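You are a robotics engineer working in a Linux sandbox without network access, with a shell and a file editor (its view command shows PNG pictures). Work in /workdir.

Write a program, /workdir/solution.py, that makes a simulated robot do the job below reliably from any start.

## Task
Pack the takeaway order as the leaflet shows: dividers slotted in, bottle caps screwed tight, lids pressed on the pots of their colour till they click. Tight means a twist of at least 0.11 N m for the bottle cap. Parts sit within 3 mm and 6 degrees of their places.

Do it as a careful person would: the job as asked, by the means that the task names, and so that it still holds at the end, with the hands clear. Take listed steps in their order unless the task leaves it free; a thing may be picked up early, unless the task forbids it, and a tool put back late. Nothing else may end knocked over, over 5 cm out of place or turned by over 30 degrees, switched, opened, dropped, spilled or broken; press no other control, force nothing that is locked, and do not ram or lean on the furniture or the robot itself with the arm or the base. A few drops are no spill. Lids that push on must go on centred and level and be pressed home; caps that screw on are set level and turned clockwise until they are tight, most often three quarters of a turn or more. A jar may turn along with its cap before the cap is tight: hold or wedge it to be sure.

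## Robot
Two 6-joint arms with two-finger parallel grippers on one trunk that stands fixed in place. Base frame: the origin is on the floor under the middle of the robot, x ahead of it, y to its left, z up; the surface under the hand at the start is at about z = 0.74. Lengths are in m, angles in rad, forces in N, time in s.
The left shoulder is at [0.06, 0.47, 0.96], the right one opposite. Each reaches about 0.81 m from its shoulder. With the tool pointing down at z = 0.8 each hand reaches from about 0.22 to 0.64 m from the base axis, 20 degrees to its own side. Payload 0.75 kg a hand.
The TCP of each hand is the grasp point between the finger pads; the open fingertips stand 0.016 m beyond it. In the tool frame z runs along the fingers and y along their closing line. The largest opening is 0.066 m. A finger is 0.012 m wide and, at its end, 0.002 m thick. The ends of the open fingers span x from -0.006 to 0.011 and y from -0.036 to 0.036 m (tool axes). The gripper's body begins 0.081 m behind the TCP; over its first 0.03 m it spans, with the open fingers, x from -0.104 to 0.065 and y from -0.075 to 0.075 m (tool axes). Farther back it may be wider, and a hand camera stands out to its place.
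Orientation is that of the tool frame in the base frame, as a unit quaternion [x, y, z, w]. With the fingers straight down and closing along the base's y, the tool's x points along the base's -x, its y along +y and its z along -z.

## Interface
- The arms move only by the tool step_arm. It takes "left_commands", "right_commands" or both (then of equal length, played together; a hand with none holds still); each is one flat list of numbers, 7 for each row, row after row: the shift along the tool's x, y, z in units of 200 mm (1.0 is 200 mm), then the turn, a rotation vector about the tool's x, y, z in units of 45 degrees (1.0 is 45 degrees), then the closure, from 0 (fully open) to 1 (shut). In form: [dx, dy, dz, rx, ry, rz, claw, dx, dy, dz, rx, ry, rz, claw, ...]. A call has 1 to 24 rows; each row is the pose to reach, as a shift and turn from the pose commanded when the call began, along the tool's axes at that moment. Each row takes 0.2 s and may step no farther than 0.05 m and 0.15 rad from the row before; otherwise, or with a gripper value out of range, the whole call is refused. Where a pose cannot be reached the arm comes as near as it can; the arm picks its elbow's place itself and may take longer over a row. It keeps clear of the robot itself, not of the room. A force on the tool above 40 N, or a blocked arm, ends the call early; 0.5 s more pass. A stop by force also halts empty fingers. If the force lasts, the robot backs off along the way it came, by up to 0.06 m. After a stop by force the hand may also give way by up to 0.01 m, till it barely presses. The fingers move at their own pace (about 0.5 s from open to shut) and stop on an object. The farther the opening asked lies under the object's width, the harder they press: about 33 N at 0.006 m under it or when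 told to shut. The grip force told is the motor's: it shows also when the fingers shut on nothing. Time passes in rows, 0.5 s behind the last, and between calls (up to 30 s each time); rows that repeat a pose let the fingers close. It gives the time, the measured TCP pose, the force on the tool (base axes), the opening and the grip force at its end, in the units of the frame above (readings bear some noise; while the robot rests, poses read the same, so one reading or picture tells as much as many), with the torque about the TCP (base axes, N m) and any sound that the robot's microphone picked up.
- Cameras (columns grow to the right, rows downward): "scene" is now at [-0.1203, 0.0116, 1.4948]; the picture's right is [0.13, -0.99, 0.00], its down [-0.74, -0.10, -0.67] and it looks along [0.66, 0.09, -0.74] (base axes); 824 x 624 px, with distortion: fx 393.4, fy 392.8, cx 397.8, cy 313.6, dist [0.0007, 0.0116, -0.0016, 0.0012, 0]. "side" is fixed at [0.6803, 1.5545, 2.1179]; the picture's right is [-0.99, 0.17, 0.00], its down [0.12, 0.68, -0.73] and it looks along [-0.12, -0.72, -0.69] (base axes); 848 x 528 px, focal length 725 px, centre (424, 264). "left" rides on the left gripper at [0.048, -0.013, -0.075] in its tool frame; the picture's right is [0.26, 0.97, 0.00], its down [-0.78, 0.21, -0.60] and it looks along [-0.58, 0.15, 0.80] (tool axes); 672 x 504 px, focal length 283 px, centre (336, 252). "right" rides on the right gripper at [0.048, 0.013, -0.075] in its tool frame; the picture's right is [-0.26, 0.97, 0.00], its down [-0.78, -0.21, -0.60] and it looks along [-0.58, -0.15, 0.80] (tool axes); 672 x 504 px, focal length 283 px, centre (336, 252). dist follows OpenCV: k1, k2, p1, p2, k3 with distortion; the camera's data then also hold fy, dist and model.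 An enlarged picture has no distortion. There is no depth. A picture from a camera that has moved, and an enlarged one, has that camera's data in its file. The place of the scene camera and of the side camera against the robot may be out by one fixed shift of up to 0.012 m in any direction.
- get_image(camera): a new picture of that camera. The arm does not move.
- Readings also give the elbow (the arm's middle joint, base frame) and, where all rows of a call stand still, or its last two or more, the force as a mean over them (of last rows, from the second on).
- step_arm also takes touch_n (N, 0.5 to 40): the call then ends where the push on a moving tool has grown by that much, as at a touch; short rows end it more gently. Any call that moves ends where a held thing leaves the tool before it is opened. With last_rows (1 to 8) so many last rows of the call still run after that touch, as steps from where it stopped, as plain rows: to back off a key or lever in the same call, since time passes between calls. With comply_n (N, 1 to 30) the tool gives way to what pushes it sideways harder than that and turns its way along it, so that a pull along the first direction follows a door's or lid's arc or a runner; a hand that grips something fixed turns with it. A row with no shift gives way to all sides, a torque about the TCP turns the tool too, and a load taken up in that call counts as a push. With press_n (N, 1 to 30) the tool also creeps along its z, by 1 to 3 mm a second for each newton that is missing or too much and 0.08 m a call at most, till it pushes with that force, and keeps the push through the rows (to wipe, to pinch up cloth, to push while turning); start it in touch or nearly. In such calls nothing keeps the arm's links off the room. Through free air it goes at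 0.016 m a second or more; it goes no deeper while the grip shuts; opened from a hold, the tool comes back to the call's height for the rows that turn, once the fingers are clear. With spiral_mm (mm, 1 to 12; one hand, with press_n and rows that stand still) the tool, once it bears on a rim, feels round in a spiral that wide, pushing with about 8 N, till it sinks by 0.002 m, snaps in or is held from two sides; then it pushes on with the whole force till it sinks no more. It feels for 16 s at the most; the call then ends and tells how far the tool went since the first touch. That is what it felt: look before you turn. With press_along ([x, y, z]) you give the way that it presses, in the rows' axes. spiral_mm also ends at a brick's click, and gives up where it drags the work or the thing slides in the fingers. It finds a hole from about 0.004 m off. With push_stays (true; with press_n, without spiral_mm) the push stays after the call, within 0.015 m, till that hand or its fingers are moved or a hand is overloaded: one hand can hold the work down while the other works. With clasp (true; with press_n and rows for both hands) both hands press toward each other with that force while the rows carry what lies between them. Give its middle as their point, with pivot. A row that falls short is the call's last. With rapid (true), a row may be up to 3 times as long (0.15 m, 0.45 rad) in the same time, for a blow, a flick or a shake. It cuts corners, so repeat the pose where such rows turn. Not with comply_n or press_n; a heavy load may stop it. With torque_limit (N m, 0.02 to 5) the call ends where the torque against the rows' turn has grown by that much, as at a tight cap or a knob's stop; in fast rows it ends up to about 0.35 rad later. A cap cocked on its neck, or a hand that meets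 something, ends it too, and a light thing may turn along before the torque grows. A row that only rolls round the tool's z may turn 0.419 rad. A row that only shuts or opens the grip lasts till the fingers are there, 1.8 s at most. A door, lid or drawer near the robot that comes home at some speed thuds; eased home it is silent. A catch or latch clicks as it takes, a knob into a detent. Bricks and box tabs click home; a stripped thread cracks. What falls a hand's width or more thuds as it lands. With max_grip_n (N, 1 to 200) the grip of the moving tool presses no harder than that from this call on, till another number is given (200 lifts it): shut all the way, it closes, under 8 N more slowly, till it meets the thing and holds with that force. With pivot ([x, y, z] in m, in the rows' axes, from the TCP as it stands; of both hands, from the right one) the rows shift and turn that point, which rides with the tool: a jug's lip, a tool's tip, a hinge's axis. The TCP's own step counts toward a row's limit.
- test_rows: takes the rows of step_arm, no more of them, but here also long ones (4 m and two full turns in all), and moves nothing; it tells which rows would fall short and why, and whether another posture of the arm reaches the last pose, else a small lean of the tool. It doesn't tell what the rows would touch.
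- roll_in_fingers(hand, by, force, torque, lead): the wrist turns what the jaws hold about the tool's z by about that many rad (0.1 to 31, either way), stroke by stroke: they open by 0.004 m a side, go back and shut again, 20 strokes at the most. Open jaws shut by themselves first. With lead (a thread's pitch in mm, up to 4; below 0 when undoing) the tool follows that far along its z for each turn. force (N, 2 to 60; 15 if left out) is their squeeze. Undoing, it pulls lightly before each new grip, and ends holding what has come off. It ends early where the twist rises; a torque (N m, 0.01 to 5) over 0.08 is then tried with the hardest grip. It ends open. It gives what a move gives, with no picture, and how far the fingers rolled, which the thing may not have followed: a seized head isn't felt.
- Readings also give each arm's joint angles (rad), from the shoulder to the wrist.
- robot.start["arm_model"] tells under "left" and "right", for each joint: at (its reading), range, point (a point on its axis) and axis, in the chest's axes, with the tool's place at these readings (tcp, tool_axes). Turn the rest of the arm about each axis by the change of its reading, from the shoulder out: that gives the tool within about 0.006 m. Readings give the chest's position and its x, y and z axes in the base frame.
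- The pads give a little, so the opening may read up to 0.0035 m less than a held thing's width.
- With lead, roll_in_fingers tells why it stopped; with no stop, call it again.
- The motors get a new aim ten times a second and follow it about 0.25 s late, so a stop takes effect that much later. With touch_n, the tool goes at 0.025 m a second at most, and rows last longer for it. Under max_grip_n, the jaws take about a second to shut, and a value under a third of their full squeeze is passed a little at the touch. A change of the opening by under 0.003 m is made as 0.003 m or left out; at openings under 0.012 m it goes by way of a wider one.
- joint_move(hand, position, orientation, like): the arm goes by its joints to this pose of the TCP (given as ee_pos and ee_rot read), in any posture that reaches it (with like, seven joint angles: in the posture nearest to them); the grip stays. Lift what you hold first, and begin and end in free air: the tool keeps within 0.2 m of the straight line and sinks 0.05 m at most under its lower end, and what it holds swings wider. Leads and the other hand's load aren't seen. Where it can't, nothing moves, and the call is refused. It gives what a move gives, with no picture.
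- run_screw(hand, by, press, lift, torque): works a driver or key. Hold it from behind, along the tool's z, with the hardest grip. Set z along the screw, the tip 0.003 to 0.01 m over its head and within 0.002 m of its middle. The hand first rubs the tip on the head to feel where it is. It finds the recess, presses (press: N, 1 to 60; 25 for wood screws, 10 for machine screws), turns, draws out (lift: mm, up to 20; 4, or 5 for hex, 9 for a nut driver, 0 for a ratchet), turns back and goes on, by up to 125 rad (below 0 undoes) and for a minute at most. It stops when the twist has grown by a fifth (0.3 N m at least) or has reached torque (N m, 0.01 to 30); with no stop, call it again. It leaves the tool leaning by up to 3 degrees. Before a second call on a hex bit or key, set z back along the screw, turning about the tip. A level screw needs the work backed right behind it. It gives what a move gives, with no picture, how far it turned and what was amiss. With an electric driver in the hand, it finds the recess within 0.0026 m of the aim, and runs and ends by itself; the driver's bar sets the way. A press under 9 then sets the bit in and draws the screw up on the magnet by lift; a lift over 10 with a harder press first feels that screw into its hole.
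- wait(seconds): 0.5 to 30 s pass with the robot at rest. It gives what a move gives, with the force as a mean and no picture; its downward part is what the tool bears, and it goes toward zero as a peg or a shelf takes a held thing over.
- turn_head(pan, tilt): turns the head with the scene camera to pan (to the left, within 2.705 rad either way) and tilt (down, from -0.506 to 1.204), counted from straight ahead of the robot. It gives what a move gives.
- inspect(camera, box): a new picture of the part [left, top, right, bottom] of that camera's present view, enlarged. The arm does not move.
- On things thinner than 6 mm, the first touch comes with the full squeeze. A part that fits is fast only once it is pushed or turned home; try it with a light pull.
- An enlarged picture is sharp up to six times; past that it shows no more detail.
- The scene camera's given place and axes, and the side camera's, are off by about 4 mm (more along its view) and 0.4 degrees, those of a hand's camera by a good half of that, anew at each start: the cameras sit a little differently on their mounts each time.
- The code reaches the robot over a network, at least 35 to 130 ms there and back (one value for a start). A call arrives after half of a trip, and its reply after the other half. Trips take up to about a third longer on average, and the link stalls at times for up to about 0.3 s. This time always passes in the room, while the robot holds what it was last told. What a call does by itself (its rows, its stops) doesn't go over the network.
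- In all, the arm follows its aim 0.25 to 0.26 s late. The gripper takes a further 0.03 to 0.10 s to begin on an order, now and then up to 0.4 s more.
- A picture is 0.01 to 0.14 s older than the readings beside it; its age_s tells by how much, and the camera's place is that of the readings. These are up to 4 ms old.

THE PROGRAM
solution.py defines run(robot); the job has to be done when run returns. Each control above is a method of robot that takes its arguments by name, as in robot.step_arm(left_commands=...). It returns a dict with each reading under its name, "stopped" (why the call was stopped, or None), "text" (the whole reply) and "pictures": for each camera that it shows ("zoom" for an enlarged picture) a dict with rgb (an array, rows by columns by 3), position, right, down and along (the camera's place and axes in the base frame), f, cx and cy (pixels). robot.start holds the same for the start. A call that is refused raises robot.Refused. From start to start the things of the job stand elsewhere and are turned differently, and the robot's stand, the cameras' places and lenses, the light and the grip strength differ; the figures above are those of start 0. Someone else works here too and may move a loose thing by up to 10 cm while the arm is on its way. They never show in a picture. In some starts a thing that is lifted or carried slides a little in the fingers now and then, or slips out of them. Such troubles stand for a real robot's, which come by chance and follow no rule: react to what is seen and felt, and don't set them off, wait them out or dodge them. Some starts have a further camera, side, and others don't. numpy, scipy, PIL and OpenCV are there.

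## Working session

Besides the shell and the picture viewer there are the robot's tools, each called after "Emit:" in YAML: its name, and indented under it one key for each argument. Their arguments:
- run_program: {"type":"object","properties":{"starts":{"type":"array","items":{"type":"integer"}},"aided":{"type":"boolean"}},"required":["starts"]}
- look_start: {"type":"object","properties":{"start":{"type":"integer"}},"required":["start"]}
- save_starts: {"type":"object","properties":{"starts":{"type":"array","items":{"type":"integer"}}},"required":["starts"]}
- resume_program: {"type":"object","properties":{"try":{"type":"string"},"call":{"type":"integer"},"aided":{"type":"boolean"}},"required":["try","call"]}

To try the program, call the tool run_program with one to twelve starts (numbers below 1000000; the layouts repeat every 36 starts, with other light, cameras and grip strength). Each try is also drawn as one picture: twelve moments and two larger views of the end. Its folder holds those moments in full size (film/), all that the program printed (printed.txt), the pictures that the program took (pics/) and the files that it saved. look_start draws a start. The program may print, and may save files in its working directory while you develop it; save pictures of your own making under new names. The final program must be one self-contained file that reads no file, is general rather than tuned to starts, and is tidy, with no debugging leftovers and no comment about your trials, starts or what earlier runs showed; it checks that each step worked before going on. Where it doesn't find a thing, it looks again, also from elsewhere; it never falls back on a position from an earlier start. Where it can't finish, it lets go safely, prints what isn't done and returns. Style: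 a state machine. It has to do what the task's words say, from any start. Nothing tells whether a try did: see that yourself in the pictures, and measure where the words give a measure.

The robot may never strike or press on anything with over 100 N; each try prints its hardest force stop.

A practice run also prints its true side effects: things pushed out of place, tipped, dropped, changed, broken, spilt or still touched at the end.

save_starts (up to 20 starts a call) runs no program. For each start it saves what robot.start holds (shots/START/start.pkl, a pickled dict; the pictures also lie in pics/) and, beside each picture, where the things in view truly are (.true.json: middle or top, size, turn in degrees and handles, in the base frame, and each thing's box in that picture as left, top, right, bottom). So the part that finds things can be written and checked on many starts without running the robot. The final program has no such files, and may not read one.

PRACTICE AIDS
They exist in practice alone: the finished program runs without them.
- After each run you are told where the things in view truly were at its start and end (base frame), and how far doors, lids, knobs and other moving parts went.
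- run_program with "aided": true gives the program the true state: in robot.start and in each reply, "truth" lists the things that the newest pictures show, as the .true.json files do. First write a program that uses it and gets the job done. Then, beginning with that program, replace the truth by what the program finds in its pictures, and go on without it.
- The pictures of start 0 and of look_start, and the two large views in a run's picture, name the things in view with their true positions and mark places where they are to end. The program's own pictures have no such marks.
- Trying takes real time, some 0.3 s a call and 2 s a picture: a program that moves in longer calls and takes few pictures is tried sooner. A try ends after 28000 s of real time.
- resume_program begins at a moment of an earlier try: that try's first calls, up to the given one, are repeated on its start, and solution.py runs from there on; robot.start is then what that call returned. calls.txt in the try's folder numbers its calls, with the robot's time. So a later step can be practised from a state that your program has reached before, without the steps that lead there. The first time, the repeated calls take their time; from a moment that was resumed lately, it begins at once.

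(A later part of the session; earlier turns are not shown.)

```bash
cd /workdir; cat src/30_vision.py src/20_shapes.py
```

```text
# ------------------------------------------------------------------------------------------------------ vision

class View:
    """A picture, with its colours scaled so that the table is a neutral grey of 128."""

    def __init__(self, picture, grey):
        self.f, self.centre = picture['f'], np.array([picture['cx'], picture['cy']])
        self.size = np.array(picture['rgb'].shape[1::-1])
        self.rgb = cv2.GaussianBlur(picture['rgb'].astype(np.float32), (0, 0), 0.7) * np.float32(128 / grey)
        self.channels = {}

    def project(self, X):
        return self.centre + self.f * X[..., :2] / np.maximum(X[..., 2:], 1e-3)

    def contains(self, pixels, border=3):
        return np.all((pixels > border) & (pixels < self.size - border), -1)

    def look_up(self, image, X):
        """An image's values where points in the camera's frame show; zero for those out of view."""
        pixels = self.project(X)
        x, y = np.moveaxis(np.clip(pixels, 0, self.size - 1).astype(int), -1, 0)
        return image[y, x] * (self.contains(pixels, 0) & (X[..., 2] > 0.01))

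    def channel(self, which):
        if which not in self.channels:
            r, g, b = cv2.split(self.rgb)
            self.channels[which] = {LIGHT: lambda: (r + g + b) / 3, DARK: lambda: (r + g + b) / -3,
                                    WARM: lambda: 1.5 * r - 0.5 * b, BLUE: lambda: b - r,
                                    RED: lambda: r - g - np.abs(g - b), GREEN: lambda: 1.5 * (g - r),
                                    YELLOW: lambda: 1.5 * np.minimum(r, g) - 0.5 * r - b,
                                    ANY: lambda: self.rgb}[which]()
        return self.channels[which]

    def shows(self, colour, scale):
        """Where the picture has a colour; `scale` is roughly how many pixels a metre covers."""
        rgb = cv2.GaussianBlur(self.rgb, (0, 0), 4 * MM * scale) if colour == 'toast' else self.rgb
        r, g, b = cv2.split(rgb / (rgb.max(2, keepdims=True) + 10))
        light, blue = rgb.max(2), b - r > 0.3
        from_blue = cv2.distanceTransform(np.uint8(~blue), cv2.DIST_L2, 3) / scale
        if colour == 'rack':
            return cv2.distanceTransform(np.uint8(from_blue < 0.022), cv2.DIST_L2, 3) / scale > 0.02
        return {'blue': blue,
                'table': (np.abs(r - g) < 0.05) & (np.abs(g - b) < 0.05) & (light > 90) & (light < 150),
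                'bottle': blue | (from_blue < 0.06) & (light > 140) & (np.abs(r - b) < 0.3),
                'red': (r - g > 0.42) & (np.abs(g - b) < 0.22),
                'yellow': (g - b > 0.42) & (r > g),
                'green': (g - r > 0.1) & (g - b > 0.15),
                'card': (r - g > 0.1) & (r - g < 0.5) & (g - b > 0.1) & (g - b < 0.45),
                'toast': ((r - g > 0.06) & (light > 115) | (r - b > 0.05) & (light > 190)) & (r - g < 0.5) & (g - b < 0.14),
                'paper': (light > 165) | (np.maximum(np.abs(r - g), np.abs(g - b)) > 0.15)}[colour]

    def covered(self, bodies, margin):
        """The pixels that some bodies, each with its pose in the camera's frame, take up."""
        mask = np.zeros(self.size[::-1], np.uint8)
        for body, M in bodies:
            for part in body.parts:
                seen = clip_to_front(carry(M, part))
                if len(seen):
                    outline = cv2.convexHull(np.clip(self.project(seen), -3e4, 3e4).astype(np.int32))
                    cv2.fillConvexPoly(mask, outline, 1)
        return cv2.dilate(mask, np.ones((2 * margin + 1,) * 2, np.uint8)) > 0

    def slopes(self, channel, pixels, normals, reach):
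        """Offsets along the normals, and how steeply the channel rises there."""
        s = np.arange(-np.ceil(reach) - 1, np.ceil(reach) + 1.01, 0.5)
        across = normals[:, None, ::-1] * [1, -1]
        spots = pixels[:, None] + s[:, None] * normals[:, None]
        profile = sum(sample(self.channel(channel), spots + k * across) for k in (-1.2, 0, 1.2)) / 3
        slope = profile[:, 2:] - profile[:, :-2]
        return s[1:-1], norm(slope, axis=2) / 1.7 if channel == ANY else slope

    def edge_maps(self, channel, low, high, slack):
        """For each of eight directions, how well an edge shows within `slack` pixels, in a part of the picture."""
        part = self.channel(channel)[low[1]:high[1], low[0]:high[0]]
        gx, gy = cv2.Sobel(part, -1, 1, 0) / 8, cv2.Sobel(part, -1, 0, 1) / 8
        disc = cv2.getStructuringElement(cv2.MORPH_ELLIPSE, (2 * slack + 1,) * 2)
        maps = []
        for a in np.arange(8) * np.pi / 4:
            c, s = np.float32(np.cos(a)), np.float32(np.sin(a))
            along, across = c * gx + s * gy, s * gx - c * gy
            if channel == ANY:
                along, across = norm(along, axis=2) / 1.7, norm(across, axis=2) / 1.7
            strength = np.clip((along - np.abs(across) - 1.5) / 8, 0, 1)
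            maps.append(cv2.blur(cv2.dilate(strength, disc), (slack | 1,) * 2))
        return np.array(maps)


def clip_to_front(X, near=15 * MM):
    """Points that span the part of a convex set that lies in front of a camera."""
    front, back = X[X[:, 2] >= near], X[X[:, 2] < near]
    a, b = front[:, None], back[None]
    cuts = a + (b - a) * (near - a[..., 2:]) / (b[..., 2:] - a[..., 2:])
    return np.concatenate([front, cuts.reshape(-1, 3)])


def sample(image, pixels):
    spots = (pixels - 0.5).astype(np.float32)
    return cv2.remap(image, spots[..., 0], spots[..., 1], cv2.INTER_LINEAR, borderMode=cv2.BORDER_REPLICATE)


def outline_samples(view, M, points, bands):
    """Edge samples on the outline that a convex set of points has, seen from the camera."""
    seen = carry(M, points)
    if seen[:, 2].min() < 5 * MM:
        return np.zeros((0, 10))
    pixels = view.project(seen)
    order = cv2.convexHull(pixels.astype(np.float32), returnPoints=False)[:, 0]
    order = np.r_[order, order[0]]
    run = np.r_[0, np.cumsum(norm(np.diff(pixels[order], axis=0), axis=1))]
    count = int(np.clip(run[-1] / 3, 24, 130))
    at = (np.arange(count) + 0.5) * run[-1] / count
    k = np.searchsorted(run, at) - 1
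    a, b = points[order[k]], points[order[k + 1]]
    X = a + ((at - run[k]) / (run[k + 1] - run[k]))[:, None] * (b - a)
    rows = np.c_[X, (b - a) / norm(b - a, axis=1)[:, None], points.mean(0) - X, np.full(count, -1)]
    for low, high, channel in bands:
        rows[(X[:, 2] >= low * MM) & (X[:, 2] <= high * MM), 9] = channel
    return rows[rows[:, 9] >= 0]


def visible_samples(view, shape, M, screens):
    """The edge samples of a shape that should show in a view, when its pose in the camera's frame is M."""
    rows = [outline_samples(view, M, points, bands) for points, bands in shape.outlines]
    rows = np.concatenate(rows + ([] if shape.edges is None else [shape.edges]))
    seen = carry(M, rows[:, :3])
    keep = (seen[:, 2] > 20 * MM) & view.contains(view.project(seen))
    keep[keep] = ~shape.body.hides(inv(M)[:3, 3], rows[keep, :3])
    for body, to_body, alike, neighbour in screens:
        if keep.any():
            to_body = to_body if neighbour is None else neighbour @ inv(M)
            keep[keep] = ~body.hides(to_body[:3, 3], carry(to_body, seen[keep]), alike)
    return rows[keep]


class Edges:
    """The edge samples of a rigid group of shapes, each given with its place in the group and its screens."""

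    def __init__(self, view, group, M):
        rows = []
        for shape, place, screens in group:
            own = visible_samples(view, shape, M @ place, screens)
            R = place[:3, :3].T
            rows.append(np.c_[carry(place, own[:, :3]), own[:, 3:6] @ R, own[:, 6:9] @ R, own[:, 9]])
        rows = np.concatenate(rows)
        seen = carry(M, rows[:, :3])
        self.points, self.channels, self.pixels = rows[:, :3], rows[:, 9].astype(int), view.project(seen)
        lens = np.zeros((len(rows), 2, 3))
        lens[:, 0, 0] = lens[:, 1, 1] = view.f
        lens[:, :, 2] = view.centre - self.pixels
        moves = lens @ M[:3, :3] / seen[:, 2, None, None]
        self.flow = np.concatenate([moves, np.cross(self.points[:, None], moves)], 2)
        tangent, inward = (np.einsum('nij,nj->ni', moves, rows[:, k:k + 3]) for k in (3, 6))
        normals = tangent[:, ::-1] * [1, -1] / (norm(tangent, axis=1)[:, None] + 1e-9)
        self.normals = normals * np.where((normals * inward).sum(1) < 0, -1, 1)[:, None]
        self.rates = np.einsum('ni,nij->nj', self.normals, self.flow)

    def __len__(self):
        return len(self.points)

    def spread(self, cov):
        """How many pixels the samples may be off, for a given covariance of the pose."""
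        return np.sqrt(np.percentile(np.einsum('nij,jk,nik->n', self.flow, cov, self.flow), 80))

    def dim(self, view):
        """Which samples lie in the dark, where an edge may well not show."""
        sides = self.pixels + np.array([-2, 2])[:, None, None] * self.normals
        return sample(view.channel(LIGHT), sides).max(0) < 70

    def offsets(self, view, reach):
        """How far along its normal each sample finds its edge in the picture; NaN where it finds none."""
        found = np.full(len(self), np.nan)
        for channel in np.unique(self.channels):
            mine = np.flatnonzero(self.channels == channel)
            s, slope = view.slopes(channel, self.pixels[mine], self.normals[mine], reach)
            before, here, after = slope[:, :-2], slope[:, 1:-1], slope[:, 2:]
            peaks = (here >= before) & (here > after) & (here > 4)
            merit = peaks * np.sqrt(np.clip(here, 0, 40)) * np.exp(-0.7 * (s[1:-1] / reach) ** 2)
            best = np.arange(len(mine)), merit.argmax(1)
            a, b, c = before[best], here[best], after[best]
            fine = s[1:-1][best[1]] + 0.25 * (a - c) / np.minimum(a - 2 * b + c, -1e-6)
            found[mine] = np.where(peaks[best], fine, np.nan)
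        return found


@dataclass
class Fit:
    twist: np.ndarray           # from the expected pose to the fitted one
    weight: np.ndarray          # information that the picture holds on the twist
    pull: np.ndarray            # weight times the twist that the picture alone would give
    expected: int               # edge samples that should show
    matched: int                # those of them that do
    surprise: float             # squared Mahalanobis length of the twist

    @property
    def share(self):
        return self.matched / max(self.expected, 1)

    @property
    def good(self):
        return self.share > 0.55 and self.matched >= 12 and self.surprise < 30

    @property
    def merit(self):
        return self.matched / (self.expected + 10) - 0.004 * self.surprise

    def beats(self, other):
        return self.good and self.matched >= 30 and self.share > max(0.7, other.share + 0.2)

    def damped(self, floor):
        """Weight and pull, if the fit is trusted no further than the standard deviations of the floor."""
        damping = inv(np.eye(6) + self.weight * floor ** 2)
        return damping @ self.weight, damping @ self.pull

    def evidence(self, floor, cov):
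        """The fit's log likelihood under some uncertainty of the expected pose, but for a constant."""
        weight, pull = self.damped(floor)
        spread = np.eye(6) + cov @ weight
        return (pull @ np.linalg.solve(spread, cov @ pull) - np.linalg.slogdet(spread)[1]) / 2


def guess_twists(view, edges, M, cov, rng):
    """A few poses within the uncertainty at which the picture shows many of the shape's edges, and their slack."""
    spread = edges.spread(cov)
    slack = int(np.clip(spread / 4, 2, 7))
    pick = np.unique(np.linspace(0, len(edges) - 1, 150).astype(int))
    points, channels = edges.points[pick], edges.channels[pick]
    bins = np.round(np.arctan2(*edges.normals[pick].T[::-1]) / (np.pi / 4)).astype(int) % 8
    low = np.maximum(edges.pixels.min(0) - 4 * spread - 12, 0).astype(int)
    high = np.minimum(edges.pixels.max(0) + 4 * spread + 12, view.size).astype(int)
    maps = {c: view.edge_maps(c, low, high, slack) for c in np.unique(channels)}
    root, precision = np.linalg.cholesky(cov), inv(cov)

    def rate(twists):
        pixels = view.project(carry(M @ from_twist(twists), points))
        inside = np.all((pixels >= low) & (pixels < high), -1)
        x, y = np.moveaxis(np.clip(pixels - low, 0, high - low - 1).astype(int), -1, 0)
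        total = sum((m[bins[channels == c], y[:, channels == c], x[:, channels == c]] * inside[:, channels == c]).sum(1)
                    for c, m in maps.items())
        return total / len(pick) - 0.004 * np.einsum('ni,ij,nj->n', twists, precision, twists)

    twists = 1.3 * rng.standard_normal((int(np.clip(12 * spread ** 2, 200, 2500)), 6)) @ root.T
    for scale in (0.3, 0.12):
        best = twists[np.argsort(-rate(twists))[:25]]
        twists = np.r_[best, np.repeat(best, 16, 0) + scale * rng.standard_normal((400, 6)) @ root.T]
    guesses = []
    for twist in twists[np.argsort(-rate(twists))]:
        if all(np.abs(edges.rates @ (twist - other)).mean() > slack for other in guesses):
            guesses.append(twist)
        if len(guesses) == 3:
            break
    return guesses, slack


def refine(view, group, M, cov, twist, reach):
    """Robust least squares on the edges, with an unknown common bias of the edges as a seventh value."""
    prior = np.zeros((7, 7))
    prior[:6, :6], prior[6, 6] = inv(cov), 1 / 0.3 ** 2
    reaches = [r for r in (reach, reach / 2) if r > 2.2] + [2.0, 1.5]
    for reach in reaches:
        edges = Edges(view, group, M @ from_twist(twist))
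        offsets = edges.offsets(view, reach)
        ok = np.isfinite(offsets)
        if ok.sum() < 8:
            return Fit(twist, np.zeros((6, 6)), np.zeros(6), len(edges), 0, 0.0)
        J, offsets = np.c_[edges.rates, edges.channels != ANY][ok], offsets[ok]
        step = np.zeros(7)
        for scale in np.array([0.8, 0.5, 0.35, 0.3]) * reach:
            w = min(1, 50 / ok.sum()) / (0.3 * reach) ** 2 / (1 + ((offsets - J @ step) / scale) ** 2) ** 2
            H, g = J.T * w @ J, J.T * w @ offsets
            step = np.linalg.solve(H + prior, g - prior[:, :6] @ twist)
        start, twist = twist, to_twist(from_twist(twist) @ from_twist(step[:6]))
    share = H[:6, 6] / (H[6, 6] + prior[6, 6])
    weight = H[:6, :6] - np.outer(share, H[6, :6])
    ok[ok] = np.abs(offsets - J @ step) < 0.9
    return Fit(twist, weight, g[:6] - share * g[6] + weight @ start, int(len(edges) - 0.6 * (edges.dim(view) & ~ok).sum()),
               int(ok.sum()), twist @ prior[:6, :6] @ twist)


def fit_group(view, group, M, cov, rng):
    """Fits a group near its expected pose M in the camera's frame. None if too little of it should show."""
    edges = Edges(view, group, M)
    if len(edges) < 16:
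        return None
    if len(group) == 1 and group[0][0].round:
        cov = cov * np.outer(*[[1, 1, 1, 1, 1, 0]] * 2)
    cov = cov + np.diag([0.1 * MM] * 3 + [0.05 * DEG] * 3) ** 2
    spread = edges.spread(cov)
    fits = [refine(view, group, M, cov, np.zeros(6), min(1 + 1.5 * spread, 8))]
    if spread > 1.2 and fits[0].share < (0.8 if spread < 6 else 0.92):
        guesses, slack = guess_twists(view, edges, M, cov, rng)
        fits += [refine(view, group, M, cov, guess, 1.5 * slack + 1) for guess in guesses]
    return max(fits, key=lambda fit: fit.merit)


def colour_match(view, probes, halo, poses, verdict):
    """For poses in the camera's frame, the shares of a shape's probes that speak for and against it."""
    votes = view.look_up(verdict, carry(poses, probes))
    spills = 0 if halo is None else (view.look_up(verdict, carry(poses, halo)) > 0).mean(-1)
    return (votes > 0).mean(-1), (votes < 0).mean(-1) + spills


# ------------------------------------------------------------------------------------------------------ shapes
# A shape's origin is the middle of its foot, with z up and x along its length. Sizes are in millimetres.
# A visible edge names the colour channel that rises across it, towards its `inward` side.

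LIGHT, WARM, BLUE, RED, YELLOW, GREEN, DARK, ANY = range(8)


def line(a, b, inward, channel, spacing=5.0):
    """Edge samples along a straight line, as rows of point, tangent, inward direction and channel."""
    a, b = np.array(a, float), np.array(b, float)
    count = max(2, int(norm(b - a) / spacing))
    t = (np.arange(count)[:, None] + 0.5) / count
    rest = np.r_[(b - a) / norm(b - a), inward, channel]
    return np.c_[(a + t * (b - a)) * MM, np.tile(rest, (count, 1))]


def circle(radius, height, outward, up, channel, count=40):
    """Edge samples round the z axis; the channel rises along the given mix of outward and up."""
    a = np.arange(count) * 2 * np.pi / count
    c, s, one = np.cos(a), np.sin(a), np.ones(count)
    return np.c_[radius * MM * c, radius * MM * s, height * MM * one, -s, c, 0 * one,
                 outward * c, outward * s, up * one, channel * one]


def rounded_box(length, width, height, radius):
    steps = np.linspace(0, np.pi / 2, 4)
    ball = np.array([[np.cos(a) * np.cos(b), np.sin(a) * np.cos(b), np.sin(b)] for a in steps for b in steps])
    octant = np.unique((np.array([length, width, height]) / 2 - radius + radius * ball).round(6), axis=0)
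    corners = np.concatenate([octant * signs for signs in itertools.product((1, -1), repeat=3)])
    return (corners + [0, 0, height / 2]) * MM


@dataclass(eq=False)
class Shape:
    body: Body
    colour: str
    outlines: tuple = ()        # convex point sets, each with (lowest z, highest z, channel) bands of its outline
    edges: np.ndarray = None
    round: bool = False
    probes: np.ndarray = None   # points that show the shape's colour from wherever they are seen
    halo: np.ndarray = None     # points beside it that don't
    vagueness: float = 1.0      # how much less than usual its edges are to be trusted

    def __post_init__(self):
        self.size = self.body.high - self.body.low
        self.skin = skin(self.body.corners, max(10 * MM, self.body.radius / 10))
        if self.probes is None:
            shell = skin(self.body.corners, self.body.radius / 2.2)
            inwards = self.body.middle - shell
            self.probes = shell + 3.5 * MM * inwards / norm(inwards, axis=1)[:, None]


def whole(channel):
    return ((-1000, 1000, channel),)


def turned_shape(profile, colour, channel, edges=None):
    return Shape(Body(rings(profile)), colour, ((rings(profile, 72), whole(channel)),), edges, True)


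def carrier_shape():
    x, y, z, wall, inner = 138, 66.5, 34, 3, 96
    parts, edges = [box((-x, x), (-y, y), (0, FLOOR / MM))], []
    for s in (1, -1):
        parts += [box((-x, x), (s * y, s * (y - wall)), (0, z)), box((s * x, s * (x - wall)), (-y, y), (0, z))]
        edges += [line((-x + 4, s * y, z), (x - 4, s * y, z), (0, -s, 0), WARM, 7),
                  line((-inner + 4, s * (y - wall), z), (inner - 4, s * (y - wall), z), (0, s, 0), WARM, 7),
                  line((s * x, -y + 4, z), (s * x, y - 4, z), (-s, 0, 0), WARM, 6),
                  line((s * (x - wall), -y + 6, z), (s * (x - wall), y - 6, z), (s, 0, 0), WARM, 6)]
        for u in (1, -1):
            parts.append(box((s * inner, s * (inner + wall)), (u * 1.9, u * y), (0, z)))
            edges += [line((s * inner, u * 6, z), (s * inner, u * (y - 6), z), (s, 0, 0), WARM, 6),
                      line((s * (inner + wall), u * 6, z), (s * (inner + wall), u * (y - 6), z), (-s, 0, 0), WARM, 6)]
    return Shape(Body(*parts), 'card', (), np.concatenate(edges))


def divider_shape(half, foot, top_slots):
    """A plate whose lower part is `foot` long from the middle, with slots from above or else one from below."""
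    h, t, slot, step = 38, 1.5, 1.9, 16
    ends = [-half, *np.add.outer(top_slots, [-3.5, 3.5]).ravel(), half]
    edges = []
    for s in (1, -1):
        edges += [line((a + 1, s * t, h), (b - 1, s * t, h), (0, -s, 0), LIGHT, 4) for a, b in zip(ends[::2], ends[1::2])]
        for u in (1, -1):
            edges += [line((u * half, s * t, step + 2), (u * half, s * t, h - 1), (1, 0, 0), ANY, 2.5),
                      line((u * foot, s * t, 4), (u * foot, s * t, step - 1), (1, 0, 0), ANY, 2.5),
                      line((u * 6, s * t, 0), (u * (foot - 4), s * t, 0), (0, 0, 1), ANY, 7)]
            edges += [line((x + u * slot, s * t, 21), (x + u * slot, s * t, 35), (1, 0, 0), ANY, 3.5) for x in top_slots]
            if not top_slots:
                edges.append(line((u * slot, s * t, 3), (u * slot, s * t, 17), (1, 0, 0), ANY, 3.5))
    body = Body(box((-half, half), (-t, t), (step, h)), box((-foot, foot), (-t, t), (0, step + 1)))
    return Shape(body, 'board', (), np.concatenate(edges))


def bottle_shape():
    belly = [(24, 0.8), (26.4, 2), (27.1, 4.5), (27.1, 78), (26.5, 85), (25, 92), (22.1, 99), (17.2, 106.3)]
    neck = [(15, 108), (15, 119), (14.4, 120)]
    outlines = ((rings(belly, 72), ((-1, 26, LIGHT), (40, 75, BLUE), (79, 105, LIGHT))),
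                (rings(neck, 72), ((110, 121, LIGHT),)))
    edges = np.concatenate([circle(27, 76, 0, -1, BLUE, 60), circle(12.1, 120, 1, 0, LIGHT)])
    return Shape(Body(rings([(24, 0)] + belly[2:4] + belly[5:]), rings([(15, 106), (15, 120)])),
                 'bottle', outlines, edges, True)


def toast_shape():
    core = np.concatenate([box((-56, 56), (-10.5, 10.5), (4, 76)), box((-52, 52), (-14.5, 14.5), (4, 76)),
                           box((-52, 52), (-10.5, 10.5), (0, 80))])
    return Shape(Body(core), 'toast', ((rounded_box(111.6, 28.6, 79.2, 4) + [0, 0, 0.6 * MM], whole(WARM)),))


def rack_shape():
    base = box((-85, 85), (-55, 55), (0, 7))
    body = Body(base, box((-50, -40), (-52, 52), (0, 20)), box((40, 50), (-52, 52), (0, 20)))
    return Shape(body, 'rack', ((base, whole(BLUE)),), probes=box(range(-81, 82, 27), range(-51, 52, 17), [5]),
                 vagueness=3.0)


def leaflet_shape():
    half, foot, top = 208, (0, 5), (150, 266)
    edges = [line((-half, *foot), (half, *foot), (0, 1, 1), LIGHT, 7)]
    edges += [line((s * half, *foot), (s * half, 60, 109), (-s, 0, 0), LIGHT, 5) for s in (1, -1)]
    corners = np.array([(s * half, y, z) for s in (1, -1) for y, z in (foot, top, (195, 0), (0, 0))]) * MM
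    across = np.linspace(5 - half, half - 5, 16)
    probes = np.concatenate([box(across, [y], [z]) for y, z in ((4, 12), (20, 40), (40, 75))])
    halo = np.concatenate([box(across, [-8], [0]), box((-half - 8, half + 8), (0, 10, 20, 30), [15])])
    return Shape(Body(corners), 'paper', (), np.concatenate(edges), probes=probes, halo=halo)


FLOOR = 3 * MM
SAUCES = {'red': RED, 'yellow': YELLOW, 'green': GREEN}
SHAPES = {
    'carrier': carrier_shape(),
    'leaflet': leaflet_shape(),
    'rack': rack_shape(),
    'long divider': divider_shape(99, 95.5, (-32.5, 32.5)),
    'short divider': divider_shape(63, 63, ()),
    'toast': toast_shape(),
    'bottle': bottle_shape(),
    'cap': turned_shape([(17.4, 0), (18, 2.3), (18.1, 13), (17.4, 14.6)], 'blue', BLUE),
    **{c + ' pot': turned_shape([(23.3, 0.3), (26.15, 50), (25.7, 51.6)], c, ch) for c, ch in SAUCES.items()},
    **{c + ' lid': turned_shape([(29.1, 0), (29.4, 8.5), (28.4, 9.9)], c, ch) for c, ch in SAUCES.items()},
}
# Colours against which a shape's edges can't be told.
ALIKE = {'card': ('toast',), 'board': ('toast', 'bottle', 'paper'), 'toast': ('toast', 'paper', 'yellow', 'red'),
         'bottle': ('bottle', 'toast', 'paper', 'board'), 'paper': (), 'rack': (), 'blue': ('blue', 'rack', 'paper'),
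         'red': ('red', 'paper'), 'yellow': ('yellow', 'paper'), 'green': ('green', 'paper')}
```

```bash
cd /workdir; cat src/10_geometry.py src/40_kinematics.py dev/harness.py dev/x_run.py dev/build.sh dev/resume.py dev/show.py dev/calls.py dev/stats.py dev/track.py
```

```text
"""Packs the takeaway order into its carrier, in the order of the leaflet.

Every part has a small geometric model. The edges of these models are fitted to the pictures, and one Kalman
filter keeps the poses of the parts, the cameras' mounts and the errors of the arms' joints. A planner chooses arm,
grasp and path. A state machine takes each part through find, pick, carry, set, fasten and check.
"""
import functools
import itertools
from dataclasses import dataclass, replace
from enum import Enum, auto

import cv2
import numpy as np
from numpy.linalg import inv, norm
from scipy.spatial import ConvexHull
from scipy.spatial.transform import Rotation

MM = 1e-3
DEG = np.pi / 180
TABLE = 0.74


# ---------------------------------------------------------------------------------------------------- geometry

def turn(axis, angle):
    """Rotation matrix, or a stack of them, about the x (0), y (1) or z (2) axis."""
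    angle = np.asarray(angle, float)
    i, j = (axis + 1) % 3, (axis + 2) % 3
    R = np.zeros(angle.shape + (3, 3))
    R[..., axis, axis] = 1
    R[..., i, i] = R[..., j, j] = np.cos(angle)
    R[..., j, i] = np.sin(angle)
    R[..., i, j] = -np.sin(angle)
    return R


def pose(R=np.eye(3), p=(0, 0, 0)):
    R, p = np.asarray(R, float), np.asarray(p, float)
    M = np.zeros(np.broadcast_shapes(R.shape[:-2], p.shape[:-1]) + (4, 4))
    M[..., :3, :3], M[..., :3, 3], M[..., 3, 3] = R, p, 1
    return M


def shift(x=0.0, y=0.0, z=0.0):
    return pose(p=np.stack(np.broadcast_arrays(x, y, z), -1))


def upright(p, yaw=0.0):
    return pose(turn(2, yaw), p)


def spin(yaw):
    return pose(turn(2, yaw))


def level(M):
    return upright(M[:3, 3], yaw_of(M))


def yaw_of(M):
    return np.arctan2(M[..., 1, 0] - M[..., 0, 1], M[..., 0, 0] + M[..., 1, 1])


def lean_of(M):
    return np.arccos(np.clip(M[..., 2, 2], -1, 1))


def wrap(angle, period=2 * np.pi):
    return (angle + period / 2) % period - period / 2


def from_twist(x):
    return pose(Rotation.from_rotvec(x[..., 3:]).as_matrix(), x[..., :3])


def to_twist(M):
    return np.concatenate([M[..., :3, 3], Rotation.from_matrix(M[..., :3, :3]).as_rotvec()], -1)


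def adjoint(M):
    R = M[:3, :3]
    return np.block([[R, np.cross(M[:3, 3], R.T).T], [np.zeros((3, 3)), R]])


def carry(M, X):
    """Points X moved by the pose M, or by each of a stack of poses."""
    X = np.asarray(X, float)
    if X.ndim == 1:
        return M[..., :3, :3] @ X + M[..., :3, 3]
    return X @ np.swapaxes(M[..., :3, :3], -1, -2) + M[..., None, :3, 3]


def box(xs, ys, zs):
    """Corners of a box whose extents are given in millimetres."""
    return np.array(list(itertools.product(xs, ys, zs))) * MM


def rings(profile, count=24):
    """Points of a body of revolution whose (radius, height) pairs are given in millimetres."""
    a = np.arange(count) * 2 * np.pi / count
    return np.concatenate([np.c_[r * np.cos(a), r * np.sin(a), np.full(count, z)] for r, z in profile]) * MM


def skin(corners, spacing):
    """Points spread over the surface of the convex hull of some corners."""
    points = []
    for a, b, c in corners[ConvexHull(corners).simplices]:
        n = int(np.ceil(2 * max(norm(a - b), norm(b - c), norm(c - a)) / spacing))
        i, j = np.triu_indices(n + 1)
        points.append((np.outer(i, a) + np.outer(j - i, b) + np.outer(n - j, c)) / n)
    points = np.concatenate(points)
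    outermost = np.argsort(-norm(points - corners.mean(0), axis=1))
    points = np.concatenate([corners, points[outermost]])
    return points[np.unique(np.floor(points / spacing), axis=0, return_index=True)[1]]


class Body:
    """A union of convex parts, each kept as the planes that bound it."""

    def __init__(self, *parts):
        self.parts = parts
        planes = [np.unique(ConvexHull(part).equations.round(5), axis=0) for part in parts]
        self.starts = np.cumsum([0] + [len(p) for p in planes[:-1]])
        planes = np.concatenate(planes)
        self.normals, self.offsets = planes[:, :3].T, planes[:, 3]
        self.corners = np.concatenate(parts)
        self.low, self.high = self.corners.min(0), self.corners.max(0)
        self.middle, self.radius = (self.low + self.high) / 2, norm(self.high - self.low) / 2

    def distance(self, X, far=0.03):
        """A lower bound on the distance of each point, negative inside and at most `far`."""
        result = np.full(X.shape[:-1], far)
        near = np.all((X > self.low - far) & (X < self.high + far), -1)
        if near.any():
            depth = np.maximum.reduceat(X[near] @ self.normals + self.offsets, self.starts, 1)
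            result[near] = np.minimum(depth.min(1), far)
        return result

    def hides(self, eye, X, behind=False):
        """Whether the body lies on the line from the eye to each point, or also on its continuation."""
        ray = eye - X
        result = np.zeros(len(X), bool)
        near = norm(np.cross(self.middle - X, ray), axis=1) < self.radius * norm(ray, axis=1)
        if near.any():
            rate = ray[near] @ self.normals + 1e-12
            t = -(X[near] @ self.normals + self.offsets + 0.3 * MM) / rate
            enter = np.maximum.reduceat(np.where(rate < 0, t, -np.inf), self.starts, 1)
            leave = np.minimum.reduceat(np.where(rate > 0, t, np.inf), self.starts, 1)
            result[near] = ((enter < leave) & (enter < 1) & ((leave > 0) | behind)).any(1)
        return result


# -------------------------------------------------------------------------------------------------- kinematics

SIDES = {'left': 1, 'right': -1}
UPPER_ARM = np.array([0.06, 0.0, 0.3])
FOREARM = 0.3
HAND = 0.2
REACH = 0.592           # of the wrist's centre from the shoulder
OPENING = 66 * MM
JOINT_LOW = np.array([-3.0, -1.75, 0.56, -2.9, 0.25, -2.9])
JOINT_HIGH = np.array([3.0, 1.17, 2.9, 2.9, 2.1, 2.9])
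WRIST_TO_TOOL = np.array([[0, 0, 1], [0, 1, 0], [-1, 0, 0.0]])
CAMERA_MOUNTS = {'left': [0.0479, -0.0126, -0.0755, -0.5432, -0.4187, 1.2648],
                 'right': [0.0479, 0.0128, -0.0757, -0.4477, -0.5833, 1.7590]}

# One finger, from its tip's inner face outwards, and the rest of the hand, in the tool's frame.
FINGERTIP = np.array([[-1.4, 0, 16], [8.6, 0, 16], [8.6, 1.6, 16], [-1.4, 1.6, 16], [-22.1, 5.6, -42],
                      [15.6, 5.3, -42], [20.1, 27.4, -42], [-23.5, 27.4, -42]]) * MM
KNUCKLE = np.concatenate([FINGERTIP[4:], box((-28, 31), (6.5, 29), (-52, -59)), box((-24, 24), (7, 30), (-82, -83))])
PALM = (box((-30, 28), (-76, 76), (-81, -104)), box((-42, 42), (-20, 20), (-92, -106)),
        box((-26, 26), (-26, 26), (-104, -215)), box((-116, -58), (-23, 23), (-84, -142)),
        box((-60, -20), (-14, 14), (-108, -142)))
FINGER_SHAPES = {s: Shape(Body(FINGERTIP * [1, s, 1]), 'dark', ((FINGERTIP * [1, s, 1], ((-30, 20, DARK),)),))
                 for s in (1, -1)}
FINGER_BODIES = {s: Body(FINGERTIP * [1, s, 1], KNUCKLE * [1, s, 1]) for s in (1, -1)}
LENS_HOUSING = box((-11, 11), (-11, 11), (-25, -3))
FOREARM_BODY = Body(box((-30, 200), (-22, 22), (-22, 22)), box((200, 320), (-34, 34), (-30, 30)))
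PLATFORM = Body(box((-300, 177), (-625, 625), (740, 835)),
                *[rings([(70, 830), (70, 990)], 12) + [0.06, 0.47 * s, 0] for s in (1, -1)])
UPPER_ARM_BODY = Body(box((-25, 25), (-30, 30), (-30, 300)), box((-25, 90), (-40, 40), (240, 330)))


def shoulder(side):
    return np.array([0.06, 0.47 * side, 0.96])


def link_poses(side, q):
    """Poses of upper arm, forearm and tool, and the joints' axes and points on them, from the shoulder."""
    R1 = turn(2, -side * q[0]) @ turn(1, q[1])
    R2 = R1 @ turn(1, q[2] - np.pi / 2)
    R3 = R2 @ turn(0, -side * q[3])
    R5 = R3 @ turn(1, q[4]) @ turn(0, -side * q[5])
    p0, elbow = np.zeros(3), R1 @ UPPER_ARM
    wrist = elbow + FOREARM * R2[:, 0]
    axes = np.array([[0, 0, -side], R1[:, 1], R1[:, 1], -side * R2[:, 0], R3[:, 1], -side * R5[:, 0]])
    tool = pose(R5 @ WRIST_TO_TOOL, wrist + HAND * R5[:, 0])
    return pose(R1, p0), pose(R3, elbow), tool, axes, np.array([p0, p0, elbow, wrist, wrist, wrist])


def forward(side, q):
    return link_poses(side, q)[2]


def inverse(side, tools):
    """Joint angles, elbow up and wrist bent down, for a tool pose or a stack of them."""
    w = tools[..., :3, 3] - HAND * tools[..., :3, 2]
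    upper, kink = norm(UPPER_ARM), np.arctan2(UPPER_ARM[0], UPPER_ARM[2])
    bend = np.arccos(np.clip(((w ** 2).sum(-1) - upper ** 2 - FOREARM ** 2) / (2 * upper * FOREARM), -1, 1))
    heading = np.arctan2(w[..., 1], w[..., 0])
    q1 = (np.arctan2(np.hypot(w[..., 0], w[..., 1]), w[..., 2]) - kink
          - np.arctan2(FOREARM * np.sin(bend), upper + FOREARM * np.cos(bend)))
    forearm = turn(2, heading) @ turn(1, q1 + bend + kink - np.pi / 2)
    M = np.swapaxes(forearm, -1, -2) @ tools[..., :3, :3] @ WRIST_TO_TOOL.T
    return np.stack([-side * heading, q1, bend + kink, -side * np.arctan2(M[..., 1, 0], -M[..., 2, 0]),
                     np.arccos(np.clip(M[..., 0, 0], -1, 1)), -side * np.arctan2(M[..., 0, 1], M[..., 0, 2])], -1)


def pointing(heading, lean):
    """A tool that points down, leaning towards the heading, and closes along a level line."""
    return turn(2, heading) @ turn(1, -np.asarray(lean)) @ np.diag([-1.0, 1.0, -1.0])


def heading_of(tool):
    return np.arctan2(-tool[..., 0, 1], tool[..., 1, 1])


# ---- development harness
import pickle, time, io, base64, zlib, traceback
np.set_printoptions(precision=4, suppress=True, linewidth=200)
RESUME=None
class Recorder:
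    def __init__(s, robot):
        s.robot=robot; s.start=robot.start; s.Refused=robot.Refused; s.log=[('start',{},s.pack(robot.start))]; s.truth=robot.start.get('truth'); s.n=0; s.spent=0; s.marks=[]; s.looks=[]; s.notes=[]; s.clock=robot.start.get('clock',0)
    def pack(s,r):
        r=dict(r)
        if r.get('pictures'): r['pictures']={k:{**p,'rgb':cv2.imencode('.png',p['rgb'],[cv2.IMWRITE_PNG_COMPRESSION,1])[1].tobytes()} for k,p in r['pictures'].items()}
        return r
    def __getattr__(s,name):
        f=getattr(s.robot,name)
        def call(**kw):
            t=time.time(); r=f(**kw); s.spent+=time.time()-t; s.n+=1; s.log.append((name,kw,s.pack(r))); s.clock=r.get('clock',s.clock); s.last=r
            if 'truth' in r: s.truth=r['truth']
            return r
        return call
    def save(s,**extra):
        pickle.dump(dict(log=s.log,marks=s.marks,looks=s.looks,notes=s.notes,**extra),open('log.pkl','wb'))
def all_grips(): return {**GRIPS,**{k:v for k,v in globals().items() if isinstance(v,Grip)}}
def freeze(job):
    names={id(v):('shape',k) for k,v in SHAPES.items()}; names.update({id(v):('grip',k) for k,v in all_grips().items()})
    class P(pickle.Pickler):
        def persistent_id(s,o):
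            if o is job.world.robot: return ('robot',0)
            if isinstance(o,type) and globals().get(o.__name__) is o and o.__module__==Job.__module__: return ('class',o.__name__)
            if isinstance(o,State): return ('state',o.name)
            if isinstance(o,Purpose): return ('purpose',o.name)
            return names.get(id(o))
    f=io.BytesIO(); P(f,2).dump(job); return zlib.compress(f.getvalue(),1)
def thaw(data,robot):
    class U(pickle.Unpickler):
        def persistent_load(s,p): return {'robot':lambda k:robot,'shape':SHAPES.get,'class':globals().get,'state':lambda k:State[k],'purpose':lambda k:Purpose[k],'grip':all_grips().get}[p[0]](p[1])
    return U(io.BytesIO(zlib.decompress(data))).load()
def note(job,*a):
    r=job.world.robot; r.notes.append('%4d %6.1f '%(r.n,r.clock)+' '.join(map(str,a)))
def drive(job,stop=lambda job:False):
    r=job.world.robot
    try:
        while job.state is not State.DONE and not stop(job):
            r.marks.append((r.n,job.state.name,freeze(job)))
            m=job.move; st=job.state
            k=job.troubles; job.step()
            if job.troubles>k: note(job,'TROUBLE')
            m=job.move
            if m and m.thing:
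                t=m.thing; extra=''
                if st is State.CHOOSE and m.grasp is not None: extra='%s %s span %.0f cost %.1f lean %.0f off %.0f %s'%(m.purpose.name,m.arm.name,m.span/DEG,m.cost,lean_of(m.grasp@pose(turn(0,np.pi)))/DEG,carry(m.grasp,PAD)[0]/MM,'' if m.slot else 'RELAY')
                elif st is State.GRIP: extra='open %.1f inhand %s'%(m.arm.opening/MM,(to_twist(m.grasp@t.local)/np.repeat([MM,DEG],3)).round(1))
                elif st.name in('CARRY','SET','CHECK','SCREW','PRESS'):
                    e=to_twist(inv(m.target)@t.pose)/np.repeat([MM,DEG],3); extra='err %s'%e.round(1)
                if t.fit and st is not State.CHOOSE: extra+=' fit %d/%d'%(t.fit.matched,t.fit.expected)
                note(job,st.name,t.kind,extra)
            else: note(job,st.name)
    except Exception: print(traceback.format_exc()[-1500:])
    r.marks.append((r.n,job.state.name,freeze(job)))
JOB=[]; _look=World.look
def logged_look(w,camera,around=None,**kw):
    if JOB: w.robot.looks.append((w.robot.n+1,camera.name,around,kw,freeze(JOB[0])))
    return _look(w,camera,around,**kw)
World.look=logged_look
def begin(robot):
    JOB.append(begin2(robot)); return JOB[0]
def begin2(robot):
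    robot=Recorder(robot)
    if RESUME:
        robot.n=RESUME[0]; return thaw(base64.b64decode(RESUME[1]),robot)
    return Job(robot)
def finish(job):
    r=job.world.robot; r.save(first=RESUME[0] if RESUME else 0); open('notes.txt','w').write('\n'.join(r.notes)+'\n'); print('calls',r.n,'clock',r.clock,'done',sum(s.done for st in job.steps for s in st))
import re
def tell(job,what,M,push,pic=True):
    w=job.world; r=w.robot.last; a=push.arm; pic=pic and w.robot.truth is not None
    if pic: w.photograph(w.scene,carry(job.move.thing.pose,box((-50,50),(-50,50),(-110,40))))
    T=sorted([t for t in w.robot.truth if 'div' not in t['name'] and norm(np.array(t['centre'][:2])-M[:2,3])<.02],key=lambda t:t['centre'][2]) if pic else []
    note(job,'   ',what,'d',((a.pose@push.frame-job.move.thing.pose)[:3,3]/MM).round(1),'F',a.force.round(),'Tz %.2f'%a.torque[2],(r['stopped'] or '')[:18],
         'b %s y%.0f t%.0f z%.0f t%.0f rel %.0f'%((np.array(T[0]['centre'])*1e3).astype(int),T[0]['yaw'],T[0]['tilt'],T[1]['centre'][2]*1e3,T[1]['tilt'],(T[1]['yaw']-T[0]['yaw'])%360) if len(T)==2 else '',*[l[:90] for l in r['text'].split('\n') if not re.match('left|right|chest|head|clock|stopped',l)])

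KIND={'takeaway carrier':'carrier','ayran bottle':'bottle','relish pot':'red pot','mustard pot':'yellow pot','herb dip pot':'green pot','wrapped toast':'toast','bottle cap':'cap','red pot lid':'red lid','green pot lid':'green lid','yellow pot lid':'yellow lid'}
def judge(job):
    """True misses at the end, in an aided run."""
    w=job.world
    if w.robot.truth is None: return
    T={}
    for cam in w.cameras:
        w.photograph(cam)
        for t in w.robot.truth: T[t['name'],tuple(t['centre'])]=t
    T=list(T.values()); c=[t for t in T if 'carrier' in t['name']][0]
    C=upright([*c['centre'][:2],TABLE],yaw_of(w.carrier.pose)+wrap(c['yaw']*DEG-yaw_of(w.carrier.pose),np.pi)); out=[]
    for s in job.slots:
        M=C@(s.below.place if s.below else np.eye(4))@s.place
        own=[t for t in T if KIND.get(t['name'],t['name'])==s.kind]
        if not own: continue
        t=min(own,key=lambda t:norm(t['centre'][:2]-M[:2,3])); d=norm(t['centre'][:2]-M[:2,3])/MM
        yaw=0 if SHAPES[s.kind].round else wrap(t['yaw']*DEG-yaw_of(M),np.pi)/DEG
        out.append('%s%.1f%s%s%s'%(s.kind[0]+s.kind[-1],d,'/y%.0f'%yaw if abs(yaw)>1.5 else '','/t%.0f'%t['tilt'] if t['tilt']>1 else '','/z%.0f'%((t['foot_top_z'][0]-M[2,3])/MM) if abs(t['foot_top_z'][0]-M[2,3])>1.2*MM else ''))
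    print('true',' '.join(out))
def run(robot):
    job=begin(robot); drive(job,lambda j: j.world.robot.n>globals().get('STOP',1e9) or j.troubles>globals().get('MOST',8)); judge(job); finish(job)
#!/bin/bash
# build.sh [extra files]: solution.py = src + extra
cd /workdir; cat src/[0-9]*.py "$@" > solution.py; python3 -m py_compile solution.py && wc -l solution.py
"""resume.py RUN CALL [STATE]: writes /tmp/resume.py with the job as it was after that call."""
import sys,pickle,base64
D=pickle.load(open(f'/workdir/runs/{sys.argv[1]}/log.pkl','rb')); n=int(sys.argv[2])
m=[m for m in D['marks'] if m[0]==n and (len(sys.argv)<4 or m[1]==sys.argv[3])][0]
open('/tmp/resume.py','w').write('RESUME=(%d,%r)\n'%(n,base64.b64encode(m[2]).decode())); print(m[1],len(m[2]))
exec(open('/workdir/dev/lib.py').read())
a=[x for x in sys.argv[2:] if x[0]!='-']; o=[x for x in sys.argv[2:] if x[0]=='-']
if not a: print([(l[0],l[1][0]) for l in load(sys.argv[1])['looks']])
else: show(sys.argv[1],list(map(int,a)),2 if '-2' in o else 1,raw='-r' in o)
"""calls.py RUN A B: readings of the calls A..B, in mm."""
exec(open('/workdir/dev/lib.py').read())
D=load(sys.argv[1]); a,b=int(sys.argv[2]),int(sys.argv[3]); prev=None
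for n in range(a,b+1):
    if n-D['first']>=len(D['log']): break
    m,k,r=D['log'][n-D['first']]
    if 'left_ee_pos' not in r: print(n,m,k['camera']); continue
    s='left' if 'left_commands' in k or k.get('hand')=='left' else 'right'; c=np.reshape(k.get(s+'_commands',[0]*7),(-1,7))
    R=Rotation.from_quat(r[s+'_ee_rot']).as_matrix()
    print(n,s[0],len(c),'cmd',(R@c[-1,:3]*200).round(1),'%.0f'%(c[-1,5]*45),'pos',(np.array(r[s+'_ee_pos'])*1000).round(1),'F',np.round(r[s+'_contact_force'],1),'Tz %.2f'%r[s+'_ft_torque'][2],'w %.1f/%.0f'%(r[s+'_grip_width']*1000,r[s+'_grip_force']),r['stopped'] or '',{x:v for x,v in k.items() if 'comm' not in x} or '',{x:v for x,v in r.items() if not re.match('left|right|chest|head|truth|pictures|text|clock|stopped',x)} or '')
"""stats.py RUN...: per state visit, for SET / SCREW / PRESS."""
exec(open('/workdir/dev/lib.py').read())
for run in [a for a in sys.argv[1:] if a[0]!='-']:
    D=load(run); M=D['marks']; out={}
    for (n,st,data),(n2,_,d2) in zip(M,M[1:]):
        if st not in('SET','SCREW','PRESS','CHECK'): continue
        L=D['log'][n+1-D['first']:n2+1-D['first']]; j=thaw(d2,None); m=j.move; s=m.arm.name
        steps=[r for k,_,r in L if k=='step_arm']; pics=sum(k=='get_image' for k,_,r in L); F=max([r[s+'_contact_force'][2] for r in steps],default=0)
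        k=m.thing.kind.split()[-1]; k=m.thing.kind[0]+'div' if k=='divider' else k
        if st=='SET': out.setdefault(k,[]).append('%s%d%s/%.0f'%('n' if m.purpose is Purpose.NUDGE else '' if m.slot else 'r',len(steps),'*'*pics,F))
        if st=='SCREW': out.setdefault('screw',[]).append('%s%.0f:%s%s'%(s[0],m.slot.turned/DEG,''.join('x' if r['stopped'] else '.' for k,kw,r in L if 'torque_limit' in kw),'!' if m.slot.fast else ''))
        if st=='PRESS': out.setdefault('press',[]).append('%d/%.0f'%(len(steps),F))
        if st=='CHECK' and m.slot and not m.slot.below and 'div' not in k: out[k][-1]+='>%.1f'%(m.slot.miss[0]/MM) if m.slot.thing else ''
    print(run)
    for k,v in out.items(): print('  ',k,' '.join(v))
"""track.py RUN A B KIND: the belief about a kind of thing before each look, against the truth."""
exec(open('/workdir/dev/lib.py').read())
run=sys.argv[1]; a,b=int(sys.argv[2]),int(sys.argv[3]); kind=sys.argv[4]; D=load(run)
for l in D['looks']:
    if a<=l[0]<=b:
        job,cam,around,pic,tr=relook(run,l[0],D); w=job.world; T=[t for t in w.things if t.kind==kind]
        f=lambda t:'%s y%.1f l%.1f'%((carry(t.pose,t.shape.body.middle)/MM).round(1),yaw_of(t.pose)/DEG,lean_of(t.pose)/DEG)
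        before=[f(t) for t in T]; w.look(cam,around)
        print(l[0],cam.name[0],job.state.name,' | '.join('%s -> %s %s'%(x,f(t),'%d/%d'%(t.fit.matched,t.fit.expected)) for x,t in zip(before,T) if t.fit),'TRUE',*['%s y%.0f t%.0f'%((np.array(t['centre'])*1000).round(),t['yaw'],t['tilt']) for t in tr or [] if KIND.get(t['name'],t['name'])==kind])
```

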